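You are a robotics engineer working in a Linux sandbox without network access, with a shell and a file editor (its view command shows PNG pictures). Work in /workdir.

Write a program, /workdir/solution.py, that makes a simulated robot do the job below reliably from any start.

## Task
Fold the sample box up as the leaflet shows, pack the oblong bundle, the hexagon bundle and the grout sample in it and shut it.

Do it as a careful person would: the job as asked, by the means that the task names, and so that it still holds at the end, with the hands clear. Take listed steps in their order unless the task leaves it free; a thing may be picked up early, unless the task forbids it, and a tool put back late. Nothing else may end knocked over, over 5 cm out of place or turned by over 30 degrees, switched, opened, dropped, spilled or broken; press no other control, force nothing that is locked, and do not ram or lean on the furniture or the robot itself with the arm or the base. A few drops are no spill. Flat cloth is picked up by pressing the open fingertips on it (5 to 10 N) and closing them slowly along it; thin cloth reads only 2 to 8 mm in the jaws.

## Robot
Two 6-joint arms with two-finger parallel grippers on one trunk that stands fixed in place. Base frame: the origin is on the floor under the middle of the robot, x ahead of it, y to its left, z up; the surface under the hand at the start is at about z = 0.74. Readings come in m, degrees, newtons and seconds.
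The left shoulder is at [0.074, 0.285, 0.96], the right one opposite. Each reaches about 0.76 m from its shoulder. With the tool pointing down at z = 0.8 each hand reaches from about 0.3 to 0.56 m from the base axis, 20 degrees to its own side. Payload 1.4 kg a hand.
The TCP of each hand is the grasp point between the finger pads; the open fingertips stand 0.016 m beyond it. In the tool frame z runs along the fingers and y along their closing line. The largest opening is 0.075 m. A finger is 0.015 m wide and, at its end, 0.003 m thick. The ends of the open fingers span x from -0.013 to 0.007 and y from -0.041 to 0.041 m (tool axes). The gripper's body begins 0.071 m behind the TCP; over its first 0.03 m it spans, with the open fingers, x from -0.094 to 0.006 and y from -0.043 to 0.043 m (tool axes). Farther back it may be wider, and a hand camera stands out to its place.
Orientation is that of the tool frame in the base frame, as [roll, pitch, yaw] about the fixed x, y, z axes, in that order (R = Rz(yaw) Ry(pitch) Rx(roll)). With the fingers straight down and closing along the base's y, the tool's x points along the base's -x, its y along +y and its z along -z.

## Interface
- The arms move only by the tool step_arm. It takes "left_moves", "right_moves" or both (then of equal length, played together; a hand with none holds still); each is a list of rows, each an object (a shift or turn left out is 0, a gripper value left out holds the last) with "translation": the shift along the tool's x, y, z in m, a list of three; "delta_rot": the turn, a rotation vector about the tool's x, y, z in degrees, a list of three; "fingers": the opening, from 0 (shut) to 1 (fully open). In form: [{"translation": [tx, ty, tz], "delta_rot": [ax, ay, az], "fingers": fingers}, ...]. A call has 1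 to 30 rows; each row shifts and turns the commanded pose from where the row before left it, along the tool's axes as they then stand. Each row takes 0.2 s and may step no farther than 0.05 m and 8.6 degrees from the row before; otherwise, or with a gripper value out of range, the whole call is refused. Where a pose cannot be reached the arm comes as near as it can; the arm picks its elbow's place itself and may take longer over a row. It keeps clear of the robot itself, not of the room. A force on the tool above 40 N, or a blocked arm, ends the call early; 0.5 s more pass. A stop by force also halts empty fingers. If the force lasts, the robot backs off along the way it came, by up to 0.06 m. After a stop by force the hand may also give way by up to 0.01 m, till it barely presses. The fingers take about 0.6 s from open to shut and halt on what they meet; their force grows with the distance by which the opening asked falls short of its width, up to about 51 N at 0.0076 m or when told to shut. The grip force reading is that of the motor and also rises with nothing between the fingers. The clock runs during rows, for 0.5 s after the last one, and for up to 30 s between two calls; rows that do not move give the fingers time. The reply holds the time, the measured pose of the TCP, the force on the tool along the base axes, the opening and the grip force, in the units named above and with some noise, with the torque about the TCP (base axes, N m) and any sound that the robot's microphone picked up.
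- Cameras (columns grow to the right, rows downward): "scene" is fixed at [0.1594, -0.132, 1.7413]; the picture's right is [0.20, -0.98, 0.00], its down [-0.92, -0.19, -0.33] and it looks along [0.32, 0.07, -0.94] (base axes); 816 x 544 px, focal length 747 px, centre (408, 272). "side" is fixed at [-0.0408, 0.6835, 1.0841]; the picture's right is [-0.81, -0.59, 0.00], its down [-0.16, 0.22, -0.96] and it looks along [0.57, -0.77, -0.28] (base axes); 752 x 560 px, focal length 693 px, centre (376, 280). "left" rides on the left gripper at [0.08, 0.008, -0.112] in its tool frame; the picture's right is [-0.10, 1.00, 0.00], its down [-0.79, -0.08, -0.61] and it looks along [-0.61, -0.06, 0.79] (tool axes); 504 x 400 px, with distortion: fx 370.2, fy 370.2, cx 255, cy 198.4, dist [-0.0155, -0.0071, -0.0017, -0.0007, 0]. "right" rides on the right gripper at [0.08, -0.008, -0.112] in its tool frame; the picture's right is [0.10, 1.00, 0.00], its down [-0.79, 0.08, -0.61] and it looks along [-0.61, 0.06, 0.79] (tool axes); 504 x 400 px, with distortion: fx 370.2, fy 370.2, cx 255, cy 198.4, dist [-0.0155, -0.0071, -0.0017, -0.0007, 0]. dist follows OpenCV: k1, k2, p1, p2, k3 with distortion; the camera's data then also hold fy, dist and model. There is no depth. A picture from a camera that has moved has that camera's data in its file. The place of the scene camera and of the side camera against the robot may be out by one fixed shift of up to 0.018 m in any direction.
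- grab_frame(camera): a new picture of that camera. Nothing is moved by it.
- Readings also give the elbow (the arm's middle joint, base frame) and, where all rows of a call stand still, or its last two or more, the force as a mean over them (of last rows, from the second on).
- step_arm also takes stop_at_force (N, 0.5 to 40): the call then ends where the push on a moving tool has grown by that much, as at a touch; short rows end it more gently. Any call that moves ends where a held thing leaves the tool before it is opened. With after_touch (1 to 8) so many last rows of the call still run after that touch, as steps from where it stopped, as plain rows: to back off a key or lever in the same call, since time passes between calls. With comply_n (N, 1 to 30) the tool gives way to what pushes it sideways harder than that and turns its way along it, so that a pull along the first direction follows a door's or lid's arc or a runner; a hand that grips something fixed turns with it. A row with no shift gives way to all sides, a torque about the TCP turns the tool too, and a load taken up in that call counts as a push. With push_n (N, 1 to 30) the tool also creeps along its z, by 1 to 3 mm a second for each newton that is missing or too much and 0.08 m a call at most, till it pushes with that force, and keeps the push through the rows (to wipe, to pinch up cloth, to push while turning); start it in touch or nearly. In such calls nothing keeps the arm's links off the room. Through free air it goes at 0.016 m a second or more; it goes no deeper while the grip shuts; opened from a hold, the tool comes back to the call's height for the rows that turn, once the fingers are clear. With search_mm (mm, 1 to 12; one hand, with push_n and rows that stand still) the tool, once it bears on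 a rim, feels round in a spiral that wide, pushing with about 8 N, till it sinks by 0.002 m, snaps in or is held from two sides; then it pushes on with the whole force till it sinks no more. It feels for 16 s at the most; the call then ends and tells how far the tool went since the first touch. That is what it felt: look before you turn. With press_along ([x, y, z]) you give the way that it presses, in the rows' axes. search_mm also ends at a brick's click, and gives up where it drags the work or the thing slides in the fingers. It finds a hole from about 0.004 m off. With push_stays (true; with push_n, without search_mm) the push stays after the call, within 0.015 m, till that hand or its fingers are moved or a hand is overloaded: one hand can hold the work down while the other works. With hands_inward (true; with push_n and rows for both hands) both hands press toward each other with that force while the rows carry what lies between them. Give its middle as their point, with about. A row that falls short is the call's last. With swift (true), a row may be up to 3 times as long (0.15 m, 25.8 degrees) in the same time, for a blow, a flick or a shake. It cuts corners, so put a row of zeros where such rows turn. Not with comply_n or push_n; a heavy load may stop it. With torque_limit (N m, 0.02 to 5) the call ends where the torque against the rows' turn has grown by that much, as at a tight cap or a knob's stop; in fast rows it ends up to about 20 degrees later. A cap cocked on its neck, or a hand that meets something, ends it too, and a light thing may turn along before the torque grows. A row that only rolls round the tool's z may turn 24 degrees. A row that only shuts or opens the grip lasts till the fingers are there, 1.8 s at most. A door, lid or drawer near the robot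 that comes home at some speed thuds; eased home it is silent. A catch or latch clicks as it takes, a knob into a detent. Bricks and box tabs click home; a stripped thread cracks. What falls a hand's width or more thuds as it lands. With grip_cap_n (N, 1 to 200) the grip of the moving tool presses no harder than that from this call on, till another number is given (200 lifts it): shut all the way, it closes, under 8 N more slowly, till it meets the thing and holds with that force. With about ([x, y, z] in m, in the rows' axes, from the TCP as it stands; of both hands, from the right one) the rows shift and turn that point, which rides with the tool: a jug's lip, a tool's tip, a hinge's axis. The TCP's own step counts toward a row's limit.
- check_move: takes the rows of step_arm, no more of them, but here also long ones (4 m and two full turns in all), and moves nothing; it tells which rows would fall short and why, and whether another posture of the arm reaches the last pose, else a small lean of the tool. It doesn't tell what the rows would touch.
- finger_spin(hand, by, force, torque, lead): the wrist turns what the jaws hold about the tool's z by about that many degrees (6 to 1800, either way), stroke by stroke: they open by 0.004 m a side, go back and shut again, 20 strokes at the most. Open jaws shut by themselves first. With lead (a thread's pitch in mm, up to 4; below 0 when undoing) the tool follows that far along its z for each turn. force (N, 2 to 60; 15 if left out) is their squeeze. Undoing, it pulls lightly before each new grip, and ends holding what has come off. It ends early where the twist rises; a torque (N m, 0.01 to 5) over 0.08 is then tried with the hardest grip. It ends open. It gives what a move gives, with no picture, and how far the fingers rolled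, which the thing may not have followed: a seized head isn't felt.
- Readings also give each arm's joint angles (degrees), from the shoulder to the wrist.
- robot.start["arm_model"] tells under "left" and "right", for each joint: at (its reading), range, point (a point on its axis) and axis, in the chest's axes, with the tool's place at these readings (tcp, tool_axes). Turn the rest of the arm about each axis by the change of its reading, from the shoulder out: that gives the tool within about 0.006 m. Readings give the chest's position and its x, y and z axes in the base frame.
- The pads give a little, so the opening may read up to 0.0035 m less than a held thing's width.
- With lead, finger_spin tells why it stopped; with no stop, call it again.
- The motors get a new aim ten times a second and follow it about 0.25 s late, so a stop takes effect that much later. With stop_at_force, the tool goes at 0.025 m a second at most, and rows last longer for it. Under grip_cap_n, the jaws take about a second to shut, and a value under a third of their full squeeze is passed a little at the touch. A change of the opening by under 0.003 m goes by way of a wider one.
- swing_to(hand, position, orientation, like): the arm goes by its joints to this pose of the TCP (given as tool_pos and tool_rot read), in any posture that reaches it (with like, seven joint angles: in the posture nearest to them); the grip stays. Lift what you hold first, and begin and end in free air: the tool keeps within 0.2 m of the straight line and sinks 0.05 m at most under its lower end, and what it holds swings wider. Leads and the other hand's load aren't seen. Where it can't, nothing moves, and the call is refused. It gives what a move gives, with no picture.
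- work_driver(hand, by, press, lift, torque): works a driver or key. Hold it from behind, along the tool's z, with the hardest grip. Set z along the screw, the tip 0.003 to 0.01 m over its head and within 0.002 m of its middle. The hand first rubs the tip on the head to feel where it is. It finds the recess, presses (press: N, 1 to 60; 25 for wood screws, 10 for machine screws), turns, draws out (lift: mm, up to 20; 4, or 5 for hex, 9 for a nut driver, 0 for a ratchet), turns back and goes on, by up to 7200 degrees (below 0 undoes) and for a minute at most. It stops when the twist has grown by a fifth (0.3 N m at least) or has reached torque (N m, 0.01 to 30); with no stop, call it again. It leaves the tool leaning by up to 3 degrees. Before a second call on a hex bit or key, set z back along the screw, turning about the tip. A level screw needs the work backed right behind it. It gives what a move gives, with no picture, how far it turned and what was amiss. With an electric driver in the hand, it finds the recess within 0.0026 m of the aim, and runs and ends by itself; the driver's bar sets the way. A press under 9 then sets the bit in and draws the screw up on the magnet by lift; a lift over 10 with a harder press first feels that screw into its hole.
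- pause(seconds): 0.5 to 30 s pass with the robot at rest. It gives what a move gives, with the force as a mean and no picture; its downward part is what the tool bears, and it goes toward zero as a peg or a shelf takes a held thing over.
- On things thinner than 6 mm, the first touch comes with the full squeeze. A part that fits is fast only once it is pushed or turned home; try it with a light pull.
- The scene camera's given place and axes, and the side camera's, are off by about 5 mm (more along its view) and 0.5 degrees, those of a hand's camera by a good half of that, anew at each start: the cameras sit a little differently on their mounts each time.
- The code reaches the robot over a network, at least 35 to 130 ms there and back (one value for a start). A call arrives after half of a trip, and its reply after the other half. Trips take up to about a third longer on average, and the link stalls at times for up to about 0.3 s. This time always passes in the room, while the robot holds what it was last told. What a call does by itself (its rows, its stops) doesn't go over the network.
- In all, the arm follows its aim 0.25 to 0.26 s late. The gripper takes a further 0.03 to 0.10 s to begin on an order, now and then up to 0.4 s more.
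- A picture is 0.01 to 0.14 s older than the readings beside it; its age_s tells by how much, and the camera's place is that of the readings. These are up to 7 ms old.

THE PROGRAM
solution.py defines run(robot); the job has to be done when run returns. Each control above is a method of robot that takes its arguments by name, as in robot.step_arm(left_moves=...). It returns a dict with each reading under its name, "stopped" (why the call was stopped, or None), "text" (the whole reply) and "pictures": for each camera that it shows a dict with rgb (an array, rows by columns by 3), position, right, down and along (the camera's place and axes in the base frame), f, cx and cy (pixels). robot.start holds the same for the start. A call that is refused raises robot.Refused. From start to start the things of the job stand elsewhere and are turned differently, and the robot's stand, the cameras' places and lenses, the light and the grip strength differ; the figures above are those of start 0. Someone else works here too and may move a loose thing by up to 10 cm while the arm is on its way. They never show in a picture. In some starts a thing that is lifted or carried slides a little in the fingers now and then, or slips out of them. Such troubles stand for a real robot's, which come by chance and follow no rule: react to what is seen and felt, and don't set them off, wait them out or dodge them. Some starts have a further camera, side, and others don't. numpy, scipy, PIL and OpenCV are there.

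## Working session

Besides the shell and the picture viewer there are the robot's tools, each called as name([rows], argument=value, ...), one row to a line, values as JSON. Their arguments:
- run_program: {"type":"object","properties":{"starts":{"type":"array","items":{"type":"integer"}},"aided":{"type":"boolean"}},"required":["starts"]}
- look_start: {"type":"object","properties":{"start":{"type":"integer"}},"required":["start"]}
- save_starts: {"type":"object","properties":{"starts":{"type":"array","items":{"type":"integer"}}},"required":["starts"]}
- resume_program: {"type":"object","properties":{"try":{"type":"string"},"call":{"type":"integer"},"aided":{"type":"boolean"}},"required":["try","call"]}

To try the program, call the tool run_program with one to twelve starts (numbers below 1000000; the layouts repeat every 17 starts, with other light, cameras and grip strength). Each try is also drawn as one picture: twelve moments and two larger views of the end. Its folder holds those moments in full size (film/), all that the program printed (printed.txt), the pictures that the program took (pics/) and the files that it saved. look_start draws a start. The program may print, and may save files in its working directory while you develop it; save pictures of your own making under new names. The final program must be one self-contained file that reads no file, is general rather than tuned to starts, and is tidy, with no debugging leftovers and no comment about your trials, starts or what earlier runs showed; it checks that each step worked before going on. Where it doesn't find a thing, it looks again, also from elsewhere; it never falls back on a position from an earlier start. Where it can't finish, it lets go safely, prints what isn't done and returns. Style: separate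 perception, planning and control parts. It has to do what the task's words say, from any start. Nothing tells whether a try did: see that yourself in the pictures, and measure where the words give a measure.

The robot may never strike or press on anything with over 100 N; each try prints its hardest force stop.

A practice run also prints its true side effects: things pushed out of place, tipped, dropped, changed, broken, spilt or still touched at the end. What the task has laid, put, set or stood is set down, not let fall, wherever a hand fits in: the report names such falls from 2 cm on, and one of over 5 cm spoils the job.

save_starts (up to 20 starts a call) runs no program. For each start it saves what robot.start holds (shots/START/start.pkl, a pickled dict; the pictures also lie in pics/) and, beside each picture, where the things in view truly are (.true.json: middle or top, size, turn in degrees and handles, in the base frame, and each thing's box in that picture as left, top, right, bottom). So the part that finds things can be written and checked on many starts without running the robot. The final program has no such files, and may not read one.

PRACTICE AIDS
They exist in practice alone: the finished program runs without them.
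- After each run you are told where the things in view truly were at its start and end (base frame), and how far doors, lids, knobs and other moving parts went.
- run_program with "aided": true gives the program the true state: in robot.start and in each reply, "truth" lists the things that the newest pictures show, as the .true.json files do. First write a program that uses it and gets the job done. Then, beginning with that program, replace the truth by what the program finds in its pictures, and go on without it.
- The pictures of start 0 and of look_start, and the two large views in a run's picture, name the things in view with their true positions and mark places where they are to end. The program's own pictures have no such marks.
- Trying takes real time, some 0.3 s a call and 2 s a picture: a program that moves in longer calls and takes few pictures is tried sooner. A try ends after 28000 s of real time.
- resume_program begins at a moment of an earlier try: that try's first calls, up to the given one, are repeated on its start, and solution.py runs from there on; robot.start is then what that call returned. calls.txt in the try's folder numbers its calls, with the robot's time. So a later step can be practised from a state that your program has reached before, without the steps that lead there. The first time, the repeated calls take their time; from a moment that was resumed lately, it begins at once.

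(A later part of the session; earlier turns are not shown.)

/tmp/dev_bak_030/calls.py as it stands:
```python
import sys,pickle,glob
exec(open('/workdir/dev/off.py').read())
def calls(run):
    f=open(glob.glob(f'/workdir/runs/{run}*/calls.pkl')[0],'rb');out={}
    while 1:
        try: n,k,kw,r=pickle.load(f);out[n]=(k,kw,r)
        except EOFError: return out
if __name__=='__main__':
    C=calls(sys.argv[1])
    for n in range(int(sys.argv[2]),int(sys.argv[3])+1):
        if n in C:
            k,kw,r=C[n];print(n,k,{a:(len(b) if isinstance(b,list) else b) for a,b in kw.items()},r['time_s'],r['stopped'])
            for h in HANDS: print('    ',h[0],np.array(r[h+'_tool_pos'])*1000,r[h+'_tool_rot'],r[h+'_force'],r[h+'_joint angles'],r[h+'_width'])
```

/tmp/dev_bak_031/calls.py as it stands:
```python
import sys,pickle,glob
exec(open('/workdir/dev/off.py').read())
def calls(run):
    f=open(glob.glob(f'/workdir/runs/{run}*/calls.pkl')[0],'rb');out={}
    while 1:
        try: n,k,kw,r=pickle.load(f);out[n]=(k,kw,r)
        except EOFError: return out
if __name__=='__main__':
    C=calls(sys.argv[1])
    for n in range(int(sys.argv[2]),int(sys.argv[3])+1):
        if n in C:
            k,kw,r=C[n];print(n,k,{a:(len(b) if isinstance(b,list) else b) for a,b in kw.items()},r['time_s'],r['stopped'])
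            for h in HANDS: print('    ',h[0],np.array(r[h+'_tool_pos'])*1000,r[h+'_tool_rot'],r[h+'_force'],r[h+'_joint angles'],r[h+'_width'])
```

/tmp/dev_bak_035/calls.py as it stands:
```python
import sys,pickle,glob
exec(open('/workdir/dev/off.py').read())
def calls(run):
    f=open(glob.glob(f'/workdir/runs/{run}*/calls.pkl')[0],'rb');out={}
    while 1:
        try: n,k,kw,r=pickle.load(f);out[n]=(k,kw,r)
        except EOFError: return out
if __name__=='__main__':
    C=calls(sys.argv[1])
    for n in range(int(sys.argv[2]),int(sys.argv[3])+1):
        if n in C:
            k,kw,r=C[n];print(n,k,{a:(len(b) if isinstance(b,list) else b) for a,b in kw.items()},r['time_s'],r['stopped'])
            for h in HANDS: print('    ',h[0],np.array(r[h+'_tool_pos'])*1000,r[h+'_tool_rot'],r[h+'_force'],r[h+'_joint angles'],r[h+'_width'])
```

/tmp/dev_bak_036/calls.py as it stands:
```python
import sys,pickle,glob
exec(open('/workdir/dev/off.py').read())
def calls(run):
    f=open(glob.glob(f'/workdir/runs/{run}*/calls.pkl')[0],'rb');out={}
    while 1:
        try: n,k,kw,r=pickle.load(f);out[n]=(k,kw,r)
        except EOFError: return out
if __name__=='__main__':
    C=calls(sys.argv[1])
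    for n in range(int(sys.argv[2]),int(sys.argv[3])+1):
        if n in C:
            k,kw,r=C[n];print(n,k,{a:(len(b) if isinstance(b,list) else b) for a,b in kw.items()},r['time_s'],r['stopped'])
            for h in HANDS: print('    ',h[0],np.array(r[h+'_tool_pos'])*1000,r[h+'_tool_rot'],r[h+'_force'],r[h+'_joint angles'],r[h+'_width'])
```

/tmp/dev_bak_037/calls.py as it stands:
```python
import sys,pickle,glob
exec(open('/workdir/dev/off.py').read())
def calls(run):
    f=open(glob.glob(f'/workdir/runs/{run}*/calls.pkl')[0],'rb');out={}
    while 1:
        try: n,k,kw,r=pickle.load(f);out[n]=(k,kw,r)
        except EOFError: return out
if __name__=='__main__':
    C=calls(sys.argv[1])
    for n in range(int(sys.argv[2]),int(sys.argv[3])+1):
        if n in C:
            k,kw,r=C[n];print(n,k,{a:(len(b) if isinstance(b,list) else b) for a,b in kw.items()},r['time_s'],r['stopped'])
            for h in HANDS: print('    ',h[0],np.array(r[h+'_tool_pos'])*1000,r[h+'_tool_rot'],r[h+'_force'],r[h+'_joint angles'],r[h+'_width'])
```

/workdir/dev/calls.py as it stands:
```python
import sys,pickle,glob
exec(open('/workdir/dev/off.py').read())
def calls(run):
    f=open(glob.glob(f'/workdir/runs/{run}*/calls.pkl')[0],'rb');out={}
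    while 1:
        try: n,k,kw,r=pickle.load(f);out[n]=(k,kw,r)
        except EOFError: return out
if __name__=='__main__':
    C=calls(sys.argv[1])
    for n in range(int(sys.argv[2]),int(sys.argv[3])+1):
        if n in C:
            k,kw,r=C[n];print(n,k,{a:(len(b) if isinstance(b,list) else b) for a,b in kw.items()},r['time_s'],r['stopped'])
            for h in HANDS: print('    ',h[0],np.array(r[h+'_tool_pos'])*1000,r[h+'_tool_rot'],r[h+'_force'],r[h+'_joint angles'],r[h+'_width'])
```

```bash
cd /workdir; sed -n 255,300p dev/job.py; cat dev/ctl.py dev/devh.py dev/devj.py
```

```text
    def sweep(self, fold, worker, holder, now, over, seconds, most):
        """Push the panel round to this angle, keep it there a while, and ease it back. Tells the angles it is left at."""
        axes, place, start = worker.keys[1][None, :3, :3], np.array([worker.made_of]), now[fold.crease]
        depth = min(fold.depth, fold.corner(now, 0.0)[2] - 0.001)
        states = fold.states(now, over, int((over - start) / 9) + 2)
        steps = [self.step(tool_poses(axes, fold.tips(axes, state, place, depth))[0], fold.push(state, start, fold.ramp(axes)[0]))
                 for state in states]
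        steps[0].force = self.belief.box()[:3, :3] @ (-2.0 * fold.outward - 0.5 * Z)
        self.come_beside(worker, holder, steps[0], 0.01 * fold.outward)
        last, _ = self.drive(worker, holder, steps, fold.along, most=most)
        self.check("over")
        if seconds:
            self.rig.wait(seconds)
        rest = max(start, 0.58 * over - 7)
        eased = [i for i in range(len(states) - 2, -1, -1) if states[i + 1][fold.crease] > rest - 7]
        self.stroke(0.08, worker, holder, [Step(steps[i].tool, unit(steps[i].force + 1e-9) * np.linalg.norm(last.force) *
                                                0.8 * (i - eased[-1]) / len(eased)) for i in eased])
        return {**now, fold.crease: rest}

    def let_go(self, worker, holder):
        if self.back_off(worker.hand) or self.back_off(holder.hand):
            self.back_off(*HANDS)
        self.belief.loosen("box", [3, 3, 1])
        self.look(worker.hand, holder.hand)

    def fold(self, crease, over, seconds, most=11.5):
        fold = FOLDS[crease]
        self.arrange(crease, lambda scene: folding_cost(scene, crease, over), 2.0)
        for _ in range(2):
            if is_flat(self.belief.angles(), crease):
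                self.lift(crease)
                self.whim += is_flat(self.belief.angles(), crease)
        now = self.belief.angles()
        if is_flat(now, crease):
            raise Trouble("its edge did not come up")
        cost, worker, holder = plan_fold(self.scene(), crease, fold.states(now, over, 5))
        self.report(crease, cost, worker, holder)
        if worker is None:
            raise Trouble("no way to reach the " + crease)
        self.take_hold(worker, holder)
        if fold.corner(now, 0.0)[2] < fold.depth + 0.004 and over > 90:
            now = self.sweep(fold, worker, holder, now, 62, 0, most)
        self.expect({crease: self.sweep(fold, worker, holder, now, over, seconds, most)[crease]}, 9)
        self.let_go(worker, holder)

    def turn_ear(self, ear):


# ----------------------------------------------------------------------------- control

FRICTION_LAG = np.array([0.3, 0.8, 0.6, 0.6, 0.5, 0.5])


def as_row(change, fingers):
    return {"translation": change[:3, 3].tolist(), "delta_rot": rotvec(change[:3, :3]).tolist(), "fingers": fingers}


class Step:
    """A true pose for the tool, the force it is to exert there (at a point given in tool axes) and its opening."""

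    def __init__(self, tool, force=(0, 0, 0), at=(0, 0, TIP), fingers=None):
        self.tool, self.force, self.at, self.fingers = tool, np.array(force, float), np.array(at, float), fingers

    def rows_to(self, other, speed):
        way = np.linalg.norm(other.tool[:3, 3] - self.tool[:3, 3])
        angle = np.linalg.norm(rotvec(self.tool[:3, :3].T @ other.tool[:3, :3]))
        way = max(way, 0 if None in (self.fingers, other.fingers) else abs(self.fingers - other.fingers) * OPEN / 2)
        return max(way / (0.2 * speed), angle / min(8.0, 2.5 + 40 * speed), np.linalg.norm(other.force - self.force) / 5, 1)

    def toward(self, other, share):
        mix = lambda a, b: a + (b - a) * share
        fingers = other.fingers if None in (self.fingers, other.fingers) else mix(self.fingers, other.fingers)
        return Step(blend(self.tool, other.tool, share), mix(self.force, other.force), mix(self.at, other.at), fingers)


class Hand:
    """One arm: turns true poses into commands, making up for its joints' offsets, friction and softness."""

    def __init__(self, name, arm, reading):
        self.name, self.arm = name, arm
        self.read(reading)
        self.command, self.aimed, self.way = self.reading, self.joints, np.zeros(6)
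        self.lag = np.array([-FRICTION_LAG, FRICTION_LAG])
        self.trim = np.zeros(6)
        self.last, self.asked = None, 1.0

    def read(self, reply):
        angles = Rot.from_euler("xyz", reply[self.name + "_tool_rot"], degrees=True)
        self.reading = pose(angles.as_matrix(), reply[self.name + "_tool_pos"])
        self.joints = self.arm.inverse(self.reading)[0][0]
        self.width, self.squeeze = reply[self.name + "_width"], reply[self.name + "_finger_force"]
        self.force, self.posture = np.array(reply[self.name + "_force"]), list(reply[self.name + "_joint angles"])

    def load(self, joints, step):
        """The joints' deflection (degrees) that exerts the step's force."""
        points, axes = self.arm.axes(joints)
        return np.cross(axes, apply(step.tool, step.at) - points) @ step.force / STIFFNESS

    def force_for(self, shift):
        """The force that would bend the arm so far at the last step's point."""
        points, axes = self.arm.axes(self.joints)
        levers = np.cross(axes, apply(self.last.tool, self.last.at) - points)
        return np.linalg.solve(levers.T / np.degrees(STIFFNESS) @ levers + 0.0003 * np.eye(3), shift)

    def row(self, step, error):
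        true = self.arm.inverse(step.tool)[0][0]
        joints = true - error
        change = joints - self.aimed
        self.way = np.clip(self.way + change / 0.15, -1, 1)
        self.trim *= np.exp(-np.abs(change) / 3)
        self.aimed, self.last = joints, step
        lead = self.lag[0] + (self.lag[1] - self.lag[0]) * (self.way + 1) / 2
        limits = self.arm.range
        goal = np.clip(joints + lead + self.trim + self.load(true, step), limits[:, 0] + 0.3, limits[:, 1] - 0.3)
        return self.arm.forward(goal)


class Rig:
    """The robot with what it believes: moves both arms along true poses and takes pictures."""

    def __init__(self, robot):
        self.robot, start = robot, robot.start
        chest = pose(np.array(start["chest axes"]).T, start["chest position"])
        self.hands = {h: Hand(h, Arm(start["arm_model"][h], chest), start) for h in HANDS}
        self.casts = {name: View(name, picture).cast() for name, picture in start["pictures"].items()}
        mounts = {h: inv(self.hands[h].reading) @ View(h, start["pictures"][h]).given for h in HANDS}
        self.belief = Belief({h: self.hands[h].arm for h in HANDS}, mounts)
        self.clicks, self.bumps = 0, 0

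    def tool(self, name):
        hand = self.hands[name]
        return hand.arm.forward(hand.joints + self.belief.joint_error(name))

    def view(self, camera, picture=None):
        picture = picture or self.robot.grab_frame(camera=camera)["pictures"][camera]
        view = View(camera, picture, cast=self.casts[camera])
        if camera in HANDS:
            view.joints = self.hands[camera].arm.inverse(view.given @ inv(self.belief.mounts[camera]))[0][0]
        return view

    def _fill(self, ways, speed):
        """Steps at the rows' pace, blended between the given ones; a shorter way waits at its end."""
        before = {name: self.hands[name].last or Step(self.tool(name)) for name in ways}
        steps = {name: [] for name in ways}
        for k in range(max(map(len, ways.values()))):
            after = {name: way[min(k, len(way) - 1)] for name, way in ways.items()}
            count = int(np.ceil(max(before[name].rows_to(after[name], speed) for name in ways) - 1e-6))
            for name in ways:
                steps[name] += [before[name].toward(after[name], (i + 1) / count) for i in range(count)]
            before = after
        return steps

    def move(self, speed=0.15, options=None, **ways):
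        """Move one hand or both through their steps. Tells why the move was stopped, if it was."""
        steps = self._fill({name: [s if isinstance(s, Step) else Step(s) for s in (way if isinstance(way, list) else [way])]
                            for name, way in ways.items()}, speed)
        goals, before = {}, {name: self.hands[name].joints for name in steps}
        for name, way in steps.items():
            hand, error = self.hands[name], self.belief.joint_error(name)
            goals[name] = [(hand.row(step, error), step.fingers) for step in way]
        stop = self._send(goals, options or {})
        for name in steps:
            self.belief.arm_moved(name, float(np.exp(-np.abs(self.hands[name].joints - before[name]).max() / 40)))
        return stop

    def _send(self, goals, options):
        rows = {name: [] for name in goals}
        for goal in zip(*goals.values()):
            deltas = [inv(self.hands[name].command) @ T for name, (T, _) in zip(goals, goal)]
            parts = int(max(max(np.linalg.norm(D[:3, 3]) / 0.049, np.linalg.norm(rotvec(D[:3, :3])) / 8.5) for D in deltas)) + 1
            for name, (T, fingers) in zip(goals, goal):
                hand = self.hands[name]
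                origin = hand.command
                if fingers is not None and (abs(fingers - hand.asked) * OPEN > 0.0031 or fingers in (0, 1)):
                    hand.asked = float(0 if fingers < 0.042 else 1 if fingers > 0.958 else fingers)
                for i in range(parts):
                    target = blend(origin, T, (i + 1) / parts)
                    D, hand.command = inv(hand.command) @ target, target
                    rows[name].append(as_row(D, hand.asked))
        for first in range(0, len(next(iter(rows.values()))), 30):
            reply = self.robot.step_arm(**{n + "_moves": r[first:first + 30] for n, r in rows.items()}, **options)
            self.note(reply)
            if reply["stopped"] or "out of reach" in reply["text"]:
                self.regain(goals if "is now the measured one" in reply["text"] else ())
                self.bumps += not reply["stopped"]
                return reply["stopped"] or "out of reach"
        return None

    def objects_to(self, ways):
        """Whether the robot would cut these ways short to keep clear of itself."""
        rows = {}
        for name, way in ways.items():
            hand, picks = self.hands[name], np.unique(np.linspace(0, len(way) - 1, 28).astype(int))
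            joints = hand.arm.inverse(np.array(way)[picks])[0] - self.belief.joint_error(name)
            poses = [hand.command] + [hand.arm.forward(q) for q in joints]
            rows[name + "_moves"] = [as_row(inv(A) @ B, hand.asked) for A, B in zip(poses, poses[1:])]
        try:
            return "fall short" in self.robot.check_move(**rows)["text"]
        except self.robot.Refused:
            return True

    def wait(self, seconds):
        self.note(self.robot.pause(seconds=seconds))

    def note(self, reply):
        self.clicks += sum(line.count("click") for line in reply["text"].splitlines() if line.startswith("heard"))
        for hand in self.hands.values():
            hand.read(reply)

    def regain(self, done):
        """After a call that was cut short, make the measured poses the commanded ones, where the robot hasn't done so."""
        for hand in self.hands.values():
            hand.command = hand.reading
        for name, hand in self.hands.items():
            if name not in done:
                angles = Rot.from_matrix(hand.command[:3, :3]).as_euler("xyz", degrees=True).tolist()
                try:
                    self.note(self.robot.swing_to(hand=name, position=hand.command[:3, 3].tolist(), orientation=angles, like=hand.posture))
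                except self.robot.Refused as refusal:
                    print("the %s arm's command is uncertain: %s" % (name, refusal))
            hand.aimed, hand.way, hand.trim, hand.last = hand.joints, np.zeros(6), np.zeros(6), Step(self.tool(name))

    def learn_friction(self, name):
        """After a free move: what each joint still lacks tells its friction in the direction it came from."""
        hand = self.hands[name]
        lack = np.clip(hand.aimed - hand.joints + hand.trim, -0.6, 0.6)
        hand.lag += 0.3 * lack * np.array([hand.way < -0.99, hand.way > 0.99])
        hand.trim -= 0.3 * lack * (np.abs(hand.way) > 0.99)

    def miss(self, name, point=(0, 0, TIP)):
        return apply(self.hands[name].last.tool, point) - apply(self.tool(name), point)

    def settle(self, *names, within=0.0015, tries=3):
        """Nudge the joints that rest off their aim until the fingertips are where they were sent."""
        for _ in range(tries):
            goals = {}
            for name in names:
                if np.linalg.norm(self.miss(name)) > within:
                    hand, error = self.hands[name], self.belief.joint_error(name)
                    hand.row(hand.last, error)
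                    lack = hand.aimed - hand.joints
                    lack = np.clip(lack, -1, 1) * (np.abs(lack) > 0.08)
                    same = np.sign(lack) * hand.way > 0.5
                    hand.trim += np.where(same, lack, 0.3 * lack)
                    hand.way = np.where(same | (lack == 0), hand.way, np.clip(hand.way + 1.4 * np.sign(lack), -1, 1))
                    goals[name] = [(hand.row(hand.last, error), None)]
            if not goals:
                return
            self._send(goals, {})

import pickle, time
np.set_printoptions(precision=1,suppress=True,linewidth=200)
LOG=open('log.txt','w',buffering=1)
def print(*a): LOG.write(' '.join(map(str,a))+'\n')
TN={'front wall':'front','wall top':'top','inner wall':'inner','back wall':'back','lid flap':'flap','lid':'lid'}
for a,b in(('left','near'),('right','far')): TN.update({a+' side':b,a+' front ear':b+' front ear',a+' back ear':b+' back ear',a+' lid wing':b+' wing'})
CALLS=open('calls.pkl','wb')
class Spy:
    """dev wrapper: counts calls, keeps truth and a record"""
    def __init__(s,robot):
        s.robot=robot;s.start=robot.start;s.Refused=robot.Refused;s.n=0;s.T={};s.fresh={};s.r=robot.start;s.note(robot.start);s.rig=None;s.pics=0
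    def note(s,r):
        s.fresh={}
        for t in r.get('truth') or []:
            n=t['name'].replace('sample box ','');s.T[TN.get(n,n)]=t;s.fresh[TN.get(n,n)]=t
    def __getattr__(s,k):
        def f(**kw):
            r=getattr(s.robot,k)(**kw);s.n+=1
            if r.get('pictures'): s.note(r)
            if 'time_s' in r: s.r=r;pickle.dump((s.n,k,kw,{a:b for a,b in r.items() if a not in('pictures','text')}),CALLS);CALLS.flush()
            known=('time_s','tool_pos','tool_rot','force','torque','width','joint','elbow','chest','taken','stops so far','hardest press')
            extra=[l for l in r['text'].split('\n') if not any(k in l.split(':')[0] for k in known)]
            if k=='check_move' and 'fall short' not in r['text']: extra=[]
            if extra or r.get('stopped'): print('  >>',s.n,extra)
            return r
        return f
def status(rig,tag='',*hands):
    B=inv(rig.belief.box())
    for h in hands or HANDS:
        H=rig.hands[h]
        if H.last is None: continue
        print(f"{rig.robot.n} t={rig.robot.r['time_s']} {tag} {h[0]} tip",1000*apply(B@rig.tool(h),[0,0,TIP]),'miss',1000*B[:3,:3]@rig.miss(h),'dq',H.aimed-H.joints,'F',B[:3,:3]@H.force,'w %.1f'%(1000*H.width))
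def overlay(belief,view,hidden=None):
    im=view.rgb.copy();o=Outline(belief,view,belief.mean,hidden)
    for p,r in zip(o.pixels,o.rim): cv2.circle(im,tuple(np.round(p).astype(int).tolist()),0,(255,0,0) if r else (0,255,0),-1)
    return im
def record(rig,view,before,ok,hidden=None):
    spy=rig.robot;b=rig.belief
    pickle.dump(dict(view={k:v for k,v in view.__dict__.items() if k in('name','joints','rgb','given','f','centre','focal','dist','size')},before=before,after=(b.mean,b.cov),truth=spy.fresh,hands={h:(H.joints,H.width,H.way) for h,H in rig.hands.items()},mounts=b.mounts),open(f'v{spy.n:03d}_{view.name}.pkl','wb'))
    cv2.imwrite(f'o{spy.n:03d}_{view.name}.jpg',overlay(b,view,hidden)[...,::-1],[cv2.IMWRITE_JPEG_QUALITY,92])
    t=spy.fresh.get('sample box')
    ang=' '.join(f"{''.join(w[0] for w in c.split()) if ' ' in c else c}={b.angle(c):.0f}"+(f"/{spy.fresh[c]['now']:.0f}" if c in spy.fresh else '') for c in CREASES if abs(b.angle(c))>1.5 or abs(spy.fresh.get(c,{}).get('now',0))>1.5)
    print(spy.n,'LOOK',view.name,'ok' if ok else 'NO',b.get('box'),(t['centre'][:2],t['yaw'],t['tilt']) if t else '',ang)
def look(rig,*cams,cheat=True):
    for c in cams:
        v=rig.view(c);b=rig.belief
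        if cheat:
            for k,t in rig.robot.fresh.items():
                if k in CREASES: b.reset(k,t['now'],0.3)
            t=rig.robot.fresh.get('sample box')
            if t and (np.linalg.norm(b.get('box')[:2]-1000*np.array(t['centre'][:2]))>16 or abs(wrap(b.get('box')[2]-t['yaw']))>5): print('REFIND',b.get('box'),t['centre'],t['yaw']);b.reset('box',[*1000*np.array(t['centre'][:2]),t['yaw']],[6,6,1.5])
        before=(b.mean.copy(),b.cov.copy());ok=fit_box(b,v);record(rig,v,before,ok)
def lean(az,tilt):
    a,t=np.radians(az),np.radians(tilt)
    return np.array([-np.cos(a)*np.sin(t),-np.sin(a)*np.sin(t),-np.cos(t)])
def tipat(rig,p,along,xh,tip=(0,0,TIP)):
    B=rig.belief.box();R=B[:3,:3]@aim(along,xh)
    return pose(R,apply(B,p)-R@tip)
def begin(robot):
    rig=Rig(Spy(robot));b=rig.belief
    v=rig.view('scene',robot.start['pictures']['scene'])
    at,sc=find_blank(b,v);print('blank',at,sc);b.reset('box',at,[15,15,2]);print(fit_box(b,v),b.get('box'))
    for h in HANDS:
        v=rig.view(h,robot.start['pictures'][h]);print('fingers',fit_fingers(b,v,OPEN),b.get(h+' mount'));before=(b.mean.copy(),b.cov.copy());record(rig,v,before,fit_box(b,v))
    return rig

def tips(rig,h):
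    T=inv(rig.belief.box())@rig.tool(h);w=rig.hands[h].width
    print('     tips',1000*apply(T,[0,w/2,TIP]),1000*apply(T,[0,-w/2,TIP]),'roll %.1f pitch %.1f'%tuple(np.degrees(np.arcsin(T[2,[1,0]]))),'err',rig.belief.joint_error(h),'grip',rig.robot.r[h+'_finger_force'])
def close(rig,h,*more):
    b=rig.belief;b.loosen(h+' play',0.5);b.loosen('box',[1,1,.3]);look(rig,h,*more);tips(rig,h)

def say(o):
    if o is None: return '-'
    R=o.keys[1][:3,:3];return f"{o.hand[0]} c={o.cost:.2f} at={np.round(np.array(o.made_of[1] if isinstance(o.made_of,tuple) else o.made_of)*1000)} tilt={tilt_of(R):.0f} az={np.degrees(np.arctan2(-R[1,2],-R[0,2])):.0f} x={np.degrees(np.arctan2(R[1,0],R[0,0])):.0f}"
import os,glob
short=lambda c:''.join(w[0] for w in c.split()) if ' ' in c else c
class Dev(Job):
    def __init__(s,robot):
        spy=Spy(robot);Job.__init__(s,spy);s.spy=spy;s.begin()
    def begin(s):
        rig,b=s.rig,s.belief;V=[rig.view(c,s.spy.start['pictures'][c]) for c in('scene','left','right')]
        sc,at=find_blank(b,V[0]);b.reset('box',stand_of(at)*[1000,1000,1],[15,15,2]);fit_box(b,V[0])
        for v in V[1:]: fit_fingers(b,v,OPEN);fit_box(b,v)
        s.table,s.leaflet=find_site(b,V)[:2]
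    def look(s,*c): look(s.rig,*c,*(['scene'] if s.belief.angle('back')>5 and 'scene' not in c else []))
    def trace_thing(s,v,n,q,F):
        t=s.spy.fresh.get(n);print('  SPOT',v.name,n[0],'%.2f'%q,(1000*F[:2,3]).round(),t and ((1000*(F[:2,3]-t['centre'][:2])).round(),round(wrap(2*(rotvec(F[:3,:3])[2]-t['yaw']))/2)))
    quiet=('down','nipped','held','outside')
    def check(s,tag):
        if tag in s.quiet: return
        T={}
        if tag in('tucked','closed','borne','squeezed','put','pressed','lifted','over'):
            for h in HANDS: s.rig.view(h);T.update(s.spy.fresh)
        print('  CHECK',s.spy.n,tag,' '.join(f"{short(k)}={t['now']:.0f}" for k,t in sorted(T.items()) if k in CREASES and abs(t['now']-s.belief.angle(k))>2),s.rig.clicks,*(f'{h[0]}: w={1000*s.rig.hands[h].width:.1f} miss={(1000*s.belief.box()[:3,:3].T@s.rig.miss(h)).round()}' for h in HANDS if s.rig.hands[h].last and s.rig.tool(h)[2,3]<TABLE+.1))
    watch=()
    def trace(s,goal,end,lag,step,h):
        if not s.watch: return
        R=s.belief.box()[:3,:3].T;n=s.spy.n;T={}
        for c in (h,other(h)):
            if all(k in T for k in s.watch): break
            s.rig.view(c);T.update(s.spy.fresh)
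        I=lambda v:' '.join('%.0f'%x for x in v)
        print(f'   {n} {goal*1000:.0f}/{end*1000:.0f} at',I(1000*apply(inv(s.belief.box())@s.rig.tool(h),step.at)),'FF',R@step.force,'miss',I(1000*R@s.rig.miss(h,step.at)),'w%.0f'%(1000*s.rig.hands[h].width),'|',I(T.get(k,{}).get('now',np.nan) for k in s.watch))
    def report(s,c,cost,w,h): print('PLAN',s.spy.n,c,'%.2f'%cost,say(w),'|',say(h))
    def ensure(s,what,*a):
        s.watch=('back','lid','flap','near wing','far wing') if 'shut' in what else ()
        try: Job.ensure(s,what,*a)
        finally:
            s.look('scene');print('DONE',what,s.spy.n,'t=%d'%s.spy.r['time_s'],' '.join('%s=%d'%(short(k),v) for k,v in s.belief.angles().items() if abs(v)>2))
def run(robot):
    j=Dev(robot)
    try: j.do_all()
    except Failure as e: print('FAILURE',e)
```

```bash
cd /workdir; cat dev/model.py dev/shape.py dev/fake.py dev/sim.py dev/off.py dev/ls.sh
```

```text
# ----------------------------------------------------------------------------- the box
# Box frame: origin on the table under the middle of the floor, u across, v toward the lid.

CARD = 0.003
HALF_U, HALF_V, WALL = 0.0915, 0.0815, 0.051
EAR_V, EAR_END = 0.078, 0.136
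TOP_V, INNER_V, INNER_END, TAB_END = -0.1325, -0.1395, -0.189, -0.192
LID_V, FLAP_V, FLAP_END = 0.1325, 0.2855, 0.3285
WING_U, WING_END = 0.0875, 0.1305


def _mirror(points, su=1, sv=1):
    points = np.array(points, float) * [su, sv]
    return points if su * sv > 0 else points[::-1]


def _symmetric(half):
    return np.vstack([half, _mirror(half, -1)])


def _panels():
    """name: (parent, point on the crease, crease axis, outline in the flat blank, anticlockwise)."""
    edge = HALF_U + WALL
    side = [(HALF_U, -EAR_V), (edge, -EAR_V), (edge, EAR_V), (HALF_U, EAR_V)]
    ear = [(0.0945, EAR_V), (0.141, EAR_V), (0.141, 0.116), (0.1315, EAR_END), (0.0945, EAR_END)]
    wing = [(WING_U, 0.1385), (0.0985, 0.1415), (0.1095, 0.1505), (0.1205, 0.1655), (WING_END, 0.1865),
            (WING_END, 0.2625), (WING_U, 0.2795)]
    inner = [(0.034, INNER_END), (0.034, TAB_END), (0.067, TAB_END), (0.067, INNER_END), (0.0875, INNER_END),
             (0.089, INNER_V)]
    panels = {
        "floor": (None, (0, 0), Z, _symmetric([(HALF_U, -HALF_V), (HALF_U, HALF_V)])),
        "front": ("floor", (0, -HALF_V), -X, _symmetric([(HALF_U, TOP_V), (HALF_U, -HALF_V)])),
        "top": ("front", (0, TOP_V), -X, _symmetric([(0.089, INNER_V), (0.089, TOP_V)])),
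        "inner": ("top", (0, INNER_V), -X, _symmetric(inner)),
        "back": ("floor", (0, HALF_V), X, _symmetric([(HALF_U, HALF_V), (HALF_U, LID_V)])),
        "lid": ("back", (0, LID_V), X, _symmetric([(WING_U, LID_V), (WING_U, FLAP_V)])),
        "flap": ("lid", (0, FLAP_V), X, _symmetric([(0.0815, FLAP_V), (0.0715, FLAP_END)])),
    }
    for name, s in (("near", -1), ("far", 1)):
        panels[name] = ("floor", (s * HALF_U, 0), -s * Y, _mirror(side, s))
        panels[name + " front ear"] = (name, (0, -EAR_V), -X, _mirror(ear, s, -1))
        panels[name + " back ear"] = (name, (0, EAR_V), X, _mirror(ear, s))
        panels[name + " wing"] = ("lid", (s * WING_U, 0), -s * Y, _mirror(wing, s))
    return panels


PANELS = _panels()
CREASES = [name for name in PANELS if name != "floor"]
SLOTS = [_mirror([(0.0325, -0.0732), (0.070, -0.0732), (0.070, -0.078), (0.0325, -0.078)], s) for s in (-1, 1)]


def panel_frames(angles):
    """Where each panel of the flat blank is carried by these crease angles, in the box frame."""
    frames = {}
    for name, (parent, point, axis, _) in PANELS.items():
        frames[name] = np.eye(4) if parent is None else \
            frames[parent] @ about([*point, CARD / 2], axis, angles.get(name, 0.0))
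    return frames


def crease_moment(crease, angle, rest):
    """What it takes (N m) to hold a crease at this angle: it springs at first, then gives at an even moment."""
    _, _, axis, ring = PANELS[crease]
    return np.ptp(ring @ axis[:2]) * (1.15 + 0.003 * angle) * np.clip((angle - rest) / (0.79 * rest + 13), 0, 1)


def at_height(points, z):
    points = np.asarray(points, float)
    return np.column_stack([points, np.broadcast_to(z, len(points))])


# ----------------------------------------------------------------------------- the gripper
# Outline of one finger in tool axes (y counted from its inner face), down the back and up the inner face.

TIP, OPEN = 0.0148, 0.075
FINGER = np.array([(9.0, 21.6, -53.9), (7.4, 6.8, -13.8), (6.7, 2.35, 14.3),
                   (5.4, 0, 14.85), (-5.95, 0, 14.6), (-26.45, 0, -11.95)]) / 1000

ITEMS = {"oblong bundle": np.array([0.102, 0.051, 0.021]), "hexagon bundle": np.array([0.059, 0.051, 0.021]),
         "grout sample": np.array([0.049, 0.049, 0.03])}


# ----------------------------------------------------------------------------- shapes, as balls (x, y, z, radius)

def finger_balls(width):
    balls = []
    for up, count in ((2.5, 3), (11, 4), (21, 4), (34, 4), (50, 4), (68, 4)):
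        thick = 2.3 + 0.16 * up + 0.21 * max(up - 28, 0)
        radius = thick / 2 + 1
        for x in np.linspace(-6 - 0.78 * up + radius, 7.5 + 0.03 * up - radius, count):
            balls += [(x, side * (500 * width + thick / 2), 1000 * TIP - up, radius) for side in (-1, 1)]
    return np.array(balls) / 1000


BODY = np.array([(x, y, -80, 15) for x in (-81, -44, -7) for y in (-32, 0, 32)] +
                [(-85, y, -62, 11) for y in (-30, 0, 30)] +
                [(-44, 0, -105, 33), (-44, 0, -135, 33), (-44, 0, -168, 40),
                 (0, 0, -104, 10), (20, 0, -106, 10), (40, 0, -108, 10), (60, 0, -110, 10), (82, 0, -114, 22)]) / 1000


def carried(frames, balls):
    centres = np.einsum("nij,kj->nki", frames[:, :3, :3], balls[:, :3]) + frames[:, None, :3, 3]
    return np.concatenate([centres, np.broadcast_to(balls[:, 3:], (*centres.shape[:2], 1))], 2)


def hand_balls(tools, width):
    return carried(tools, np.vstack([finger_balls(width), BODY]))


def thing_balls(name):
    length, width, height = ITEMS[name] / 2
    return np.array([(x, y, 0, height + 0.002) for x in np.linspace(height - length, length - height, 4)
                     for y in (height - width, width - height)])


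def arm_balls(skeleton):
    """Balls along the upper arm, the forearm and the wrist's links."""
    shoulder, elbow, crook, neck, wrist, motor = skeleton.transpose(1, 0, 2)
    links = [(shoulder, elbow, 0.046, 5), (elbow, crook, 0.05, 1), (crook, neck, 0.042, 5), (neck, wrist, 0.04, 2),
             (neck, motor, 0.038, 2)]
    return np.stack([np.column_stack([a + (b - a) * (i + 1) / count, np.full(len(a), radius)])
                     for a, b, radius, count in links for i in range(count)], 1)
# dry run of solution.py with an ideal robot (no contacts, no pictures): finds crashes
import sys,os;os.makedirs('/tmp/dry',exist_ok=True);os.chdir('/tmp/dry');sys.path.insert(0,'/workdir/dev')
from util import start,truth
exec(open('/workdir/solution.py').read())
S=int(sys.argv[1])
class Fake:
    class Refused(Exception):pass
    def __init__(s):
        s.start=start(S);s.r={k:v for k,v in s.start.items() if k!='pictures'};s.r.update(text='time_s: 0',stopped=None,pictures={})
        s.T={h:pose(Rot.from_euler('xyz',s.r[h+'_tool_rot'],degrees=True).as_matrix(),s.r[h+'_tool_pos']) for h in HANDS}
    def step_arm(s,**kw):
        for h in HANDS:
            for r in kw.get(h+'_moves',[]):
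                assert np.linalg.norm(r['translation'])<=.05 and np.linalg.norm(r['delta_rot'])<=8.6
                s.T[h]=s.T[h]@pose(Rot.from_rotvec(r['delta_rot'],degrees=True).as_matrix(),r['translation']);s.r[h+'_width']=max(r['fingers']*OPEN,s.min)
            H=J.rig.hands[h];T=H.arm.forward(H.aimed)
            s.r[h+'_tool_pos']=T[:3,3];s.r[h+'_tool_rot']=Rot.from_matrix(T[:3,:3]).as_euler('xyz',degrees=True)
        s.r['time_s']+=.5+.2*len(kw.get('left_moves') or kw.get('right_moves'));return s.r
    min=0
    def check_move(s,**kw): return dict(text='time_s: 0')
    def pause(s,seconds): s.r['time_s']+=seconds;return s.r
    def grab_frame(s,camera): return dict(text='time_s: 0',pictures=s.start['pictures'])
class D(Dev):
    def look(s,*c):pass
    def check(s,t):pass
    def trace(s,*a):pass
    def spot(s,v,n,*a):
        if n not in s.things: t=truth(S)[n];s.things[n]=pose(turn(Z,t['yaw']),t['centre'])
        return True
    def feel_thing(s,*a):pass
    def set_down(s,h): print("SETDOWN")
    def set(s,**k):
        for a,v in k.items(): s.belief.reset(a,v,.3)
    def lift(s,c): Dev.lift(s,c);s.set(**({c:16} if c!='front' else dict(top=6,inner=9)))
    def fold(s,c,o,*a): Dev.fold(s,c,o,*a);s.set(**{c:{'near':87,'far':87,'front':33,'back':48}.get(c,100)})
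    def turn_ear(s,c): Dev.turn_ear(s,c);s.set(**{c:85})
    def roll_front(s): Dev.roll_front(s);s.set(front=90,top=81,inner=98)
    def lift_lid(s): Dev.lift_lid(s);s.set(back=16,lid=2)
    def shut(s): Dev.shut(s);s.set(back=90,lid=90)
J=D(Fake())
try: J.do_all()
except Failure as e: print('FAILURE',e)
# offline walk through all steps: python3 dev/sim.py layouts...
exec(open('/workdir/dev/off.py').read())
import time
def fold_cost(c,over):
    def f(sc):
        l=plan_lift(sc,c)[0] if sc.angles[c]<5 else 0
        return l+plan_fold(sc,c,FOLDS[c].states({**sc.angles,c:max(14,sc.angles[c])},over,5))[0] if np.isfinite(l) else l
    return f
def walk(s):
    sc=scene0(s);out=[];t0=time.time()
    def park(n):
        c,pick,put=plan_parking(sc,n)
        if pick: sc.things[n]=sc.box@put.made_of
        out.append('park %s %.1f %s'%(n[0],c,pick and (pick.hand[0],round(tilt_of(pick.keys[1])),*(sc.things[n][:2,3]*100).round().astype(int).tolist())))
    for n in sorted(ITEMS,key=lambda n:np.linalg.norm(sc.things[n][:2,3]-WORK_MIDDLE)):
        if np.linalg.norm(sc.things[n][:2,3]-WORK_MIDDLE)<.36: park(n)
    def do(w,f,good,**after):
        st=plan_stand(sc,w,f,good);tag=''
        if st is not None:
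            g=standing(st)[0];tag='@%d,%d,%d%s'%(st[0]*100+.5,round(st[1]*100),st[2],'' if plan_slide(sc,g)[1] else '!2legs');sc.box=g
            for n in sc.things:
                if n in packed: sc.things[n]=g@packed[n]
        out.append('%s %.1f%s'%(''.join(x[0] for x in w.split()) if ' ' in w else w,f(sc),tag));sc.angles.update({k.replace('_',' '):v for k,v in after.items()})
    packed={}
    for c in sorted(('near','far'),key=lambda c:fold_cost(c,162)(sc)): do(c,fold_cost(c,162),2,**{c:87})
    for e in ('near front ear','far front ear','near back ear','far back ear'): do(e,lambda sc:plan_ear(sc,e)[0],1.5,**{e:85})
    do('front',fold_cost('front',72),2,front=33,top=7,inner=12)
    do('roll',lambda sc:plan_roll(sc)[0],1,front=90,top=81,inner=98)
    for c in ('far wing','near wing'): do(c,fold_cost(c,162),2,**{c:98})
    do('flap',fold_cost('flap',172),1.6,flap=103)
    do('lid',lambda sc:plan_lid_lift(sc)[0],1.6,back=16,lid=2)
    do('back',fold_cost('back',92),2,back=48,lid=5)
    for n in ITEMS:
        c,pick,put=plan_packing(sc,n)
        if c>2.5: park(n);c,pick,put=plan_packing(sc,n)
        out.append('pack %s %.1f'%(n[0],c))
        if pick: sc.things[n]=sc.box@put.made_of;packed[n]=put.made_of
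    do('shut',lambda sc:plan_shut(sc)[0],1.2)
    print(s,'%ds'%(time.time()-t0),'; '.join(out),flush=True)
if __name__=='__main__':
    for s in sys.argv[1:]: walk(int(s))
import sys,glob,pickle;sys.path.insert(0,'/workdir/dev')
from util import *
for f in('kin','model','shape','see','place','plan','ctl'): exec(open(f'/workdir/dev/{f}.py').read())
np.set_printoptions(precision=1,suppress=True,linewidth=200)
class R_:pass
def rig0(s):
    r=R_();r.start=start(s%17);return Rig(r)
def load(run,n,cam='*'):
    f=glob.glob(f'/workdir/runs/{run:03d}_*/v{n:03d}_{cam}.pkl')[0];d=pickle.load(open(f,'rb'));v=d['view']
    G=v['given'];view=View(v['name'],dict(rgb=v['rgb'],right=G[:3,0],down=G[:3,1],along=G[:3,2],position=G[:3,3],f=v['f'],fy=v['focal'][1],cx=v['centre'][0]+.5,cy=v['centre'][1]+.5,dist=v['dist']),v['joints'])
    return view,d
SITES=pickle.load(open('/workdir/dev/sites.pkl','rb'))
def scene0(s,at=None,free=False,**angles):
    rig=rig0(s);T=truth(s);t=T['sample box'];at=at or (*t['centre'][:2],t['yaw'])
    table,leaf=SITES[s];things={k:pose(turn(Z,T[k]['yaw']),T[k]['centre']) for k in ITEMS}
    if free: table=rectangle(0.1,1,-.6,1);leaf=pose(p=(1.2,0,TABLE));things={}
    return Scene({h:rig.hands[h].arm for h in HANDS},np.array(rig.robot.start['pictures']['scene']['position']),table,leaf,things,pose(turn(Z,at[2]),[at[0],at[1],TABLE]),{**dict.fromkeys(CREASES,0.0),**{k.replace('_',' '):v for k,v in angles.items()}})
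def say(o):
    if o is None: return '-'
    R=o.keys[1][:3,:3];return f"{o.hand[0]} c={o.cost:.2f} at={np.round(np.array(o.made_of[1] if isinstance(o.made_of,tuple) else o.made_of)*1000)} tilt={tilt_of(R):.0f} az={np.degrees(np.arctan2(-R[1,2],-R[0,2])):.0f} x={np.degrees(np.arctan2(R[1,0],R[0,0])):.0f}"
#!/bin/bash
/workdir/dev/lg.sh $1 $2 | grep -v -e SPOT -e ' pinched' -e ' turned' -e '[0-9] back ' -e taken -e ' put ' -e 'a move was stopped' -e 'P [0-9]* carry'
```

```bash
cd /workdir; cat dev/lg.sh; dev/ls.sh 039_start9 170 | head -120
```

```text
#!/bin/bash
# lg.sh run_start [width] : compact log
grep -v -e ' LOOK' -e "\['hardest press" /workdir/runs/$1/log.txt | sed "s/, 'hardest press[^']*'//; s/array//g; s/\.\([] ]\)/\1/g; s/  */ /g; s/\[ /[/g; s/ \]/]/g; s/ tilt=/ t/g; s/ az=/ a/g; s/ x=/ x/g; s/ at=/ /g; s/ c=/ /g; s/miss=//g; s/ CHECK//; s/PLAN/P/; s/hand out of reach, approached as far as the arm can/OOR/; s/; the commanded pose is now the measured one//; s/ (the readings are from after the stop)//; s/the force on the tool passed its limit/FORCE/" | cut -c1-${2:-130}
DONE moving the samples aside 50 t=72 
P 50 lift near 0.05 l 0.05 [-74 55 3] t7 a106 x82 | -
 61 rolled 0 l: w=48.6 [-7 1 6]
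 67 rolled 0 l: w=57.9 [5 -3 3]
P 71 near 2.27 r 0.71 55.0 t24 a-135 x-109 | l 0.29 [25 60 3] t24 a60 x-120
 88 over near=53 0 l: w=0.1 [5 -1 4] r: w=0.0 [3 3 -0]
 120 over near=143 nbe=-19 nfe=-19 0 l: w=0.1 [7 -2 5] r: w=0.0 [10 2 -2]
DONE the near side 127 t=192 near=87 nfe=-12 nbe=-12
P 127 slide [37 2 30] 1 0.00 l 0.00 [-122 0 0] t3 a-180 x90 | -
P 138 lift far 0.55 l 0.55 [74 55 3] t7 a74 x98 | -
 149 rolled 0 l: w=48.0 [9 -4 8]
 154 rolled 0 l: w=57.4 [1 -4 5]
P 158 far 1.41 l 0.53 55.0 t32 a45 x99 | r 0.69 [-25 30 3] t12 a-150 x-60
 177 over far=64 0 l: w=0.1 [5 -2 0] r: w=0.0 [6 -0 2]
 201 over far=145 fbe=-24 ffe=-24 0 l: w=0.1 [-6 -1 -3] r: w=0.0 [4 -1 1]
DONE the far side 208 t=341 near=85 nfe=-12 nbe=-12 far=87 ffe=-13 fbe=-13
P 208 lift front 0.13 r 0.13 [-15 -120 3] t7 a-164 x172 | -
 222 rolled 0 r: w=56.8 [4 0 6]
 229 rolled 0 r: w=48.6 [3 -3 9]
REFIND [374.8 19.2 29.6] [0.371, 0.036, 0.742] 29.0
 236 rolled 0 r: w=50.1 [4 -0 6]
DONE the front wall's edge 241 t=405 top=6 inner=22 near=85 nfe=-12 nbe=-12 far=87 ffe=-13 fbe=-13
P 241 near front ear 150 lead 0 0.74 r 0.25 [-121 -116 0] t7 a-139 x78 | l 0.07 [50 165 3] t12 a120 x-179
DONE the near front ear 262 t=452 top=5 inner=22 near=87 nfe=88 nbe=-12 far=87 ffe=-13 fbe=-13
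P 262 slide [37 -1 10] 1 0.00 l 0.00 [-122 0 0] t3 a-180 x90 | -
 >> 270 ['left OOR: row 5 (row 5: the arm would meet the other arm; short by 0.014 m and 0.0 degrees)']
 >> 273 ['left OOR: row 4 (row 4: the arm would meet the other arm; short by 0.003 m and 0.0 degrees)']
P 277 far front ear 150 lead 0 1.74 r 1.16 [121 -116 0] t21 a-69 x-77 | l 0.28 [50 165 3] t24 a120 x-150
REFIND [370.7 -8.4 11] [0.347, 0.229, 0.768] 131.0
the far front ear: the box is not where it was
P 285 far front ear 150 lead 0 3.25 l 0.40 [121 -116 0] t6 a-50 x103 | r 1.87 [-50 110 3] t24 a180 x-145
DONE the far front ear 305 t=552 top=5 inner=22 near=87 nfe=88 nbe=-12 far=87 ffe=89 fbe=-9
P 305 near back ear 0 lead 0 inf - | -
the near back ear: no way to reach the near back ear
P 308 near back ear 0 lead 0 inf - | -
the near back ear: no way to reach the near back ear
P 311 near back ear 0 lead 0 inf - | -
the near back ear: no way to reach the near back ear
P 314 near back ear 0 lead 0 inf - | -
the near back ear: no way to reach the near back ear
DONE the near back ear 318 t=585 top=5 inner=22 near=87 nfe=88 nbe=-12 far=87 ffe=89 fbe=-10
FAILURE the near back ear
```

```bash
cd /workdir; grep -n -A14 "P 262\|PLAN 262" runs/039_start9/log.txt | cut -c1-220 | head -30; python3 dev/calls.py 039_start9 268 276 | cut -c1-260; ls runs/039_start9 | grep -E '^o2(6|7|8)'
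```

```text
85:PLAN 262 slide [37. -1. 10.] 1 0.00 l c=0.00 at=[-122.    0.    0.] tilt=3 az=-180 x=90 | -
86-265 LOOK right ok [367.5  31.6  28.4] ([0.371, 0.038], 29.0, 0) top=6/6 inner=23/23 near=87/87 nfe=88/88 nbe=-12/-12 far=87/87 ffe=-14/-14 fbe=-14/-14
87-266 LOOK left ok [367.4  31.6  28.5] ([0.371, 0.038], 29.0, 0) top=6/6 inner=23/23 near=87/87 nfe=89/88 nbe=-12/-12 far=87/87 ffe=-14/-14 fbe=-14/-14
88-  CHECK 268 pinched  0 l: w=2.2 miss=[-0. -1.  1.]
89-  >> 270 ['left hand out of reach, approached as far as the arm can: row 5 (row 5: the arm would meet the other arm; short by 0.014 m and 0.0 degrees)']
90-the far front ear: a move was stopped: out of reach
91-  >> 273 ['left hand out of reach, approached as far as the arm can: row 4 (row 4: the arm would meet the other arm; short by 0.003 m and 0.0 degrees)']
92-276 LOOK left ok [372.9 -16.1  10.8] ([0.376, -0.002], 11.0, 0) top=6/6 inner=23/23 near=87/87 nfe=88/88 nbe=-12/-12 far=87/87 ffe=-14/-14 fbe=-14/-14
93-277 LOOK right ok [370.7  -8.4  11. ] ([0.376, -0.002], 11.0, 0) top=6/6 inner=23/23 near=87/87 nfe=89/88 nbe=-12/-12 far=87/87 ffe=-14/-14 fbe=-14/-14
94-PLAN 277 far front ear 150 lead 0 1.74 r c=1.16 at=[ 121. -116.    0.] tilt=21 az=-69 x=-77 | l c=0.28 at=[ 50. 165.   3.] tilt=24 az=120 x=-150
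95-REFIND [370.7  -8.4  11. ] [0.347, 0.229, 0.768] 131.0
96-281 LOOK right NO [347. 229. 131.] ([0.347, 0.229], 131.0, 16) top=6/6 inner=23/23 back=-2/-2 near=92/92 nfe=88/88 nbe=-12/-12 far=87/87 ffe=-14/-14 fbe=-10/-10
97-282 LOOK left NO [347. 229. 131.] ([0.347, 0.229], 131.0, 16) top=6/6 inner=23/23 back=-2/-2 near=92/92 nfe=88/88 nbe=-12/-12 far=87/87 ffe=-14/-14 fbe=-10/-10
98-the far front ear: the box is not where it was
99-284 LOOK left NO [347. 229. 131.] ([0.35, 0.225], 130.0, 24) top=6/6 inner=23/23 back=-3/-3 near=89/89 nfe=88/88 nbe=-12/-12 far=87/87 ffe=-13/-13 fbe=-10/-10
268 step_arm {'left_moves': 6, 'grip_cap_n': 30} 473.8 None
     l [290.6 -12.5 788. ] [176.6, -0.2, 117.8] [-0.3, 0.1, 2.2] [55.8, 45.4, 0.0, 86.1, 48.3, 93.4, -6.5] 0.0022
     r [ 280.6 -170.6  999.9] [-172.1, -74.3, 83.6] [1.5, 0.2, -0.6] [-10.7, 12.3, 0.0, 130.0, 75.6, 19.9, 52.6] 0.0223
269 step_arm {'left_moves': 8} 476.0 None
     l [284.1 -27.  788.9] [176.5, -0.4, 99.7] [-0.8, 1.7, 0.0] [59.3, 45.7, 0.0, 85.4, 48.1, 93.4, -21.1] 0.0022
     r [ 280.6 -170.6 1000. ] [-172.1, -74.3, 83.6] [1.7, -0.9, -1.1] [-10.8, 12.3, 0.0, 130.0, 75.6, 19.9, 52.6] 0.0223
270 step_arm {'left_moves': 6, 'grip_cap_n': 200} 477.8 None
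     l [282.3 -24.6 792.4] [176.8, -1.2, 99.3] [2.0, -1.2, -2.3] [59.3, 45.5, 0.0, 85.1, 49.4, 93.4, -21.4] 0.0225
     r [ 280.6 -170.7 1000. ] [-172.1, -74.3, 83.5] [0.6, 0.0, -1.2] [-10.8, 12.3, 0.0, 130.0, 75.6, 19.9, 52.6] 0.0223
271 swing_to {'hand': 'left', 'position': 3, 'orientation': 3, 'like': 7} 478.6 None
     l [283.1 -24.4 791.7] [176.7, -1.1, 99.4] [0.1, -0.8, 0.0] [59.3, 45.6, 0.0, 85.1, 49.2, 93.5, -21.4] 0.0225
     r [ 280.6 -170.7 1000. ] [-172.1, -74.3, 83.5] [-0.1, -1.4, -0.7] [-10.8, 12.3, 0.0, 130.0, 75.6, 19.9, 52.6] 0.0223
272 swing_to {'hand': 'right', 'position': 3, 'orientation': 3, 'like': 7} 479.4 None
     l [282.9 -24.3 791.7] [176.7, -1.2, 99.4] [1.1, -0.9, 0.0] [59.3, 45.6, 0.0, 85.1, 49.2, 93.5, -21.4] 0.0225
     r [ 280.7 -170.4  999.4] [-172.6, -74.3, 84.1] [-1.2, 0.6, -0.2] [-10.7, 12.4, 0.0, 130.0, 75.3, 19.9, 52.6] 0.0223
273 step_arm {'left_moves': 6, 'right_moves': 6, 'grip_cap_n': 200} 480.8 None
     l [281.2 -21.3 802. ] [176.9, -2.0, 99.3] [0.9, -1.3, -2.8] [59.3, 44.5, 0.0, 84.5, 51.7, 93.6, -21.4] 0.0453
     r [ 281.1 -170.3 1007.8] [-174.0, -74.3, 85.5] [0.0, 0.1, -1.0] [-10.7, 11.2, 0.0, 129.0, 77.3, 19.9, 52.5] 0.0223
274 swing_to {'hand': 'left', 'position': 3, 'orientation': 3, 'like': 7} 481.5 None
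     l [281.8 -21.  801.2] [177.0, -1.9, 99.4] [0.8, -1.5, 0.5] [59.2, 44.6, 0.0, 84.6, 51.5, 93.5, -21.4] 0.0453
     r [ 281.1 -170.1 1007.8] [-174.0, -74.3, 85.6] [0.5, -0.4, -0.6] [-10.6, 11.2, 0.0, 129.0, 77.3, 19.9, 52.5] 0.0223
275 swing_to {'hand': 'right', 'position': 3, 'orientation': 3, 'like': 7} 482.3 None
     l [281.3 -21.  801.1] [177.0, -2.0, 99.4] [0.1, -0.7, 0.0] [59.2, 44.6, 0.0, 84.6, 51.6, 93.5, -21.4] 0.0453
     r [ 280.9 -169.8 1007.5] [-173.7, -74.3, 85.3] [1.1, 0.6, -0.5] [-10.5, 11.2, 0.0, 129.1, 77.2, 19.8, 52.6] 0.0223
o260_right.jpg
o261_left.jpg
o262_scene.jpg
o265_right.jpg
o266_left.jpg
o276_left.jpg
o277_right.jpg
o281_right.jpg
o282_left.jpg
o284_left.jpg
o285_right.jpg
o288_left.jpg
o289_right.jpg
```

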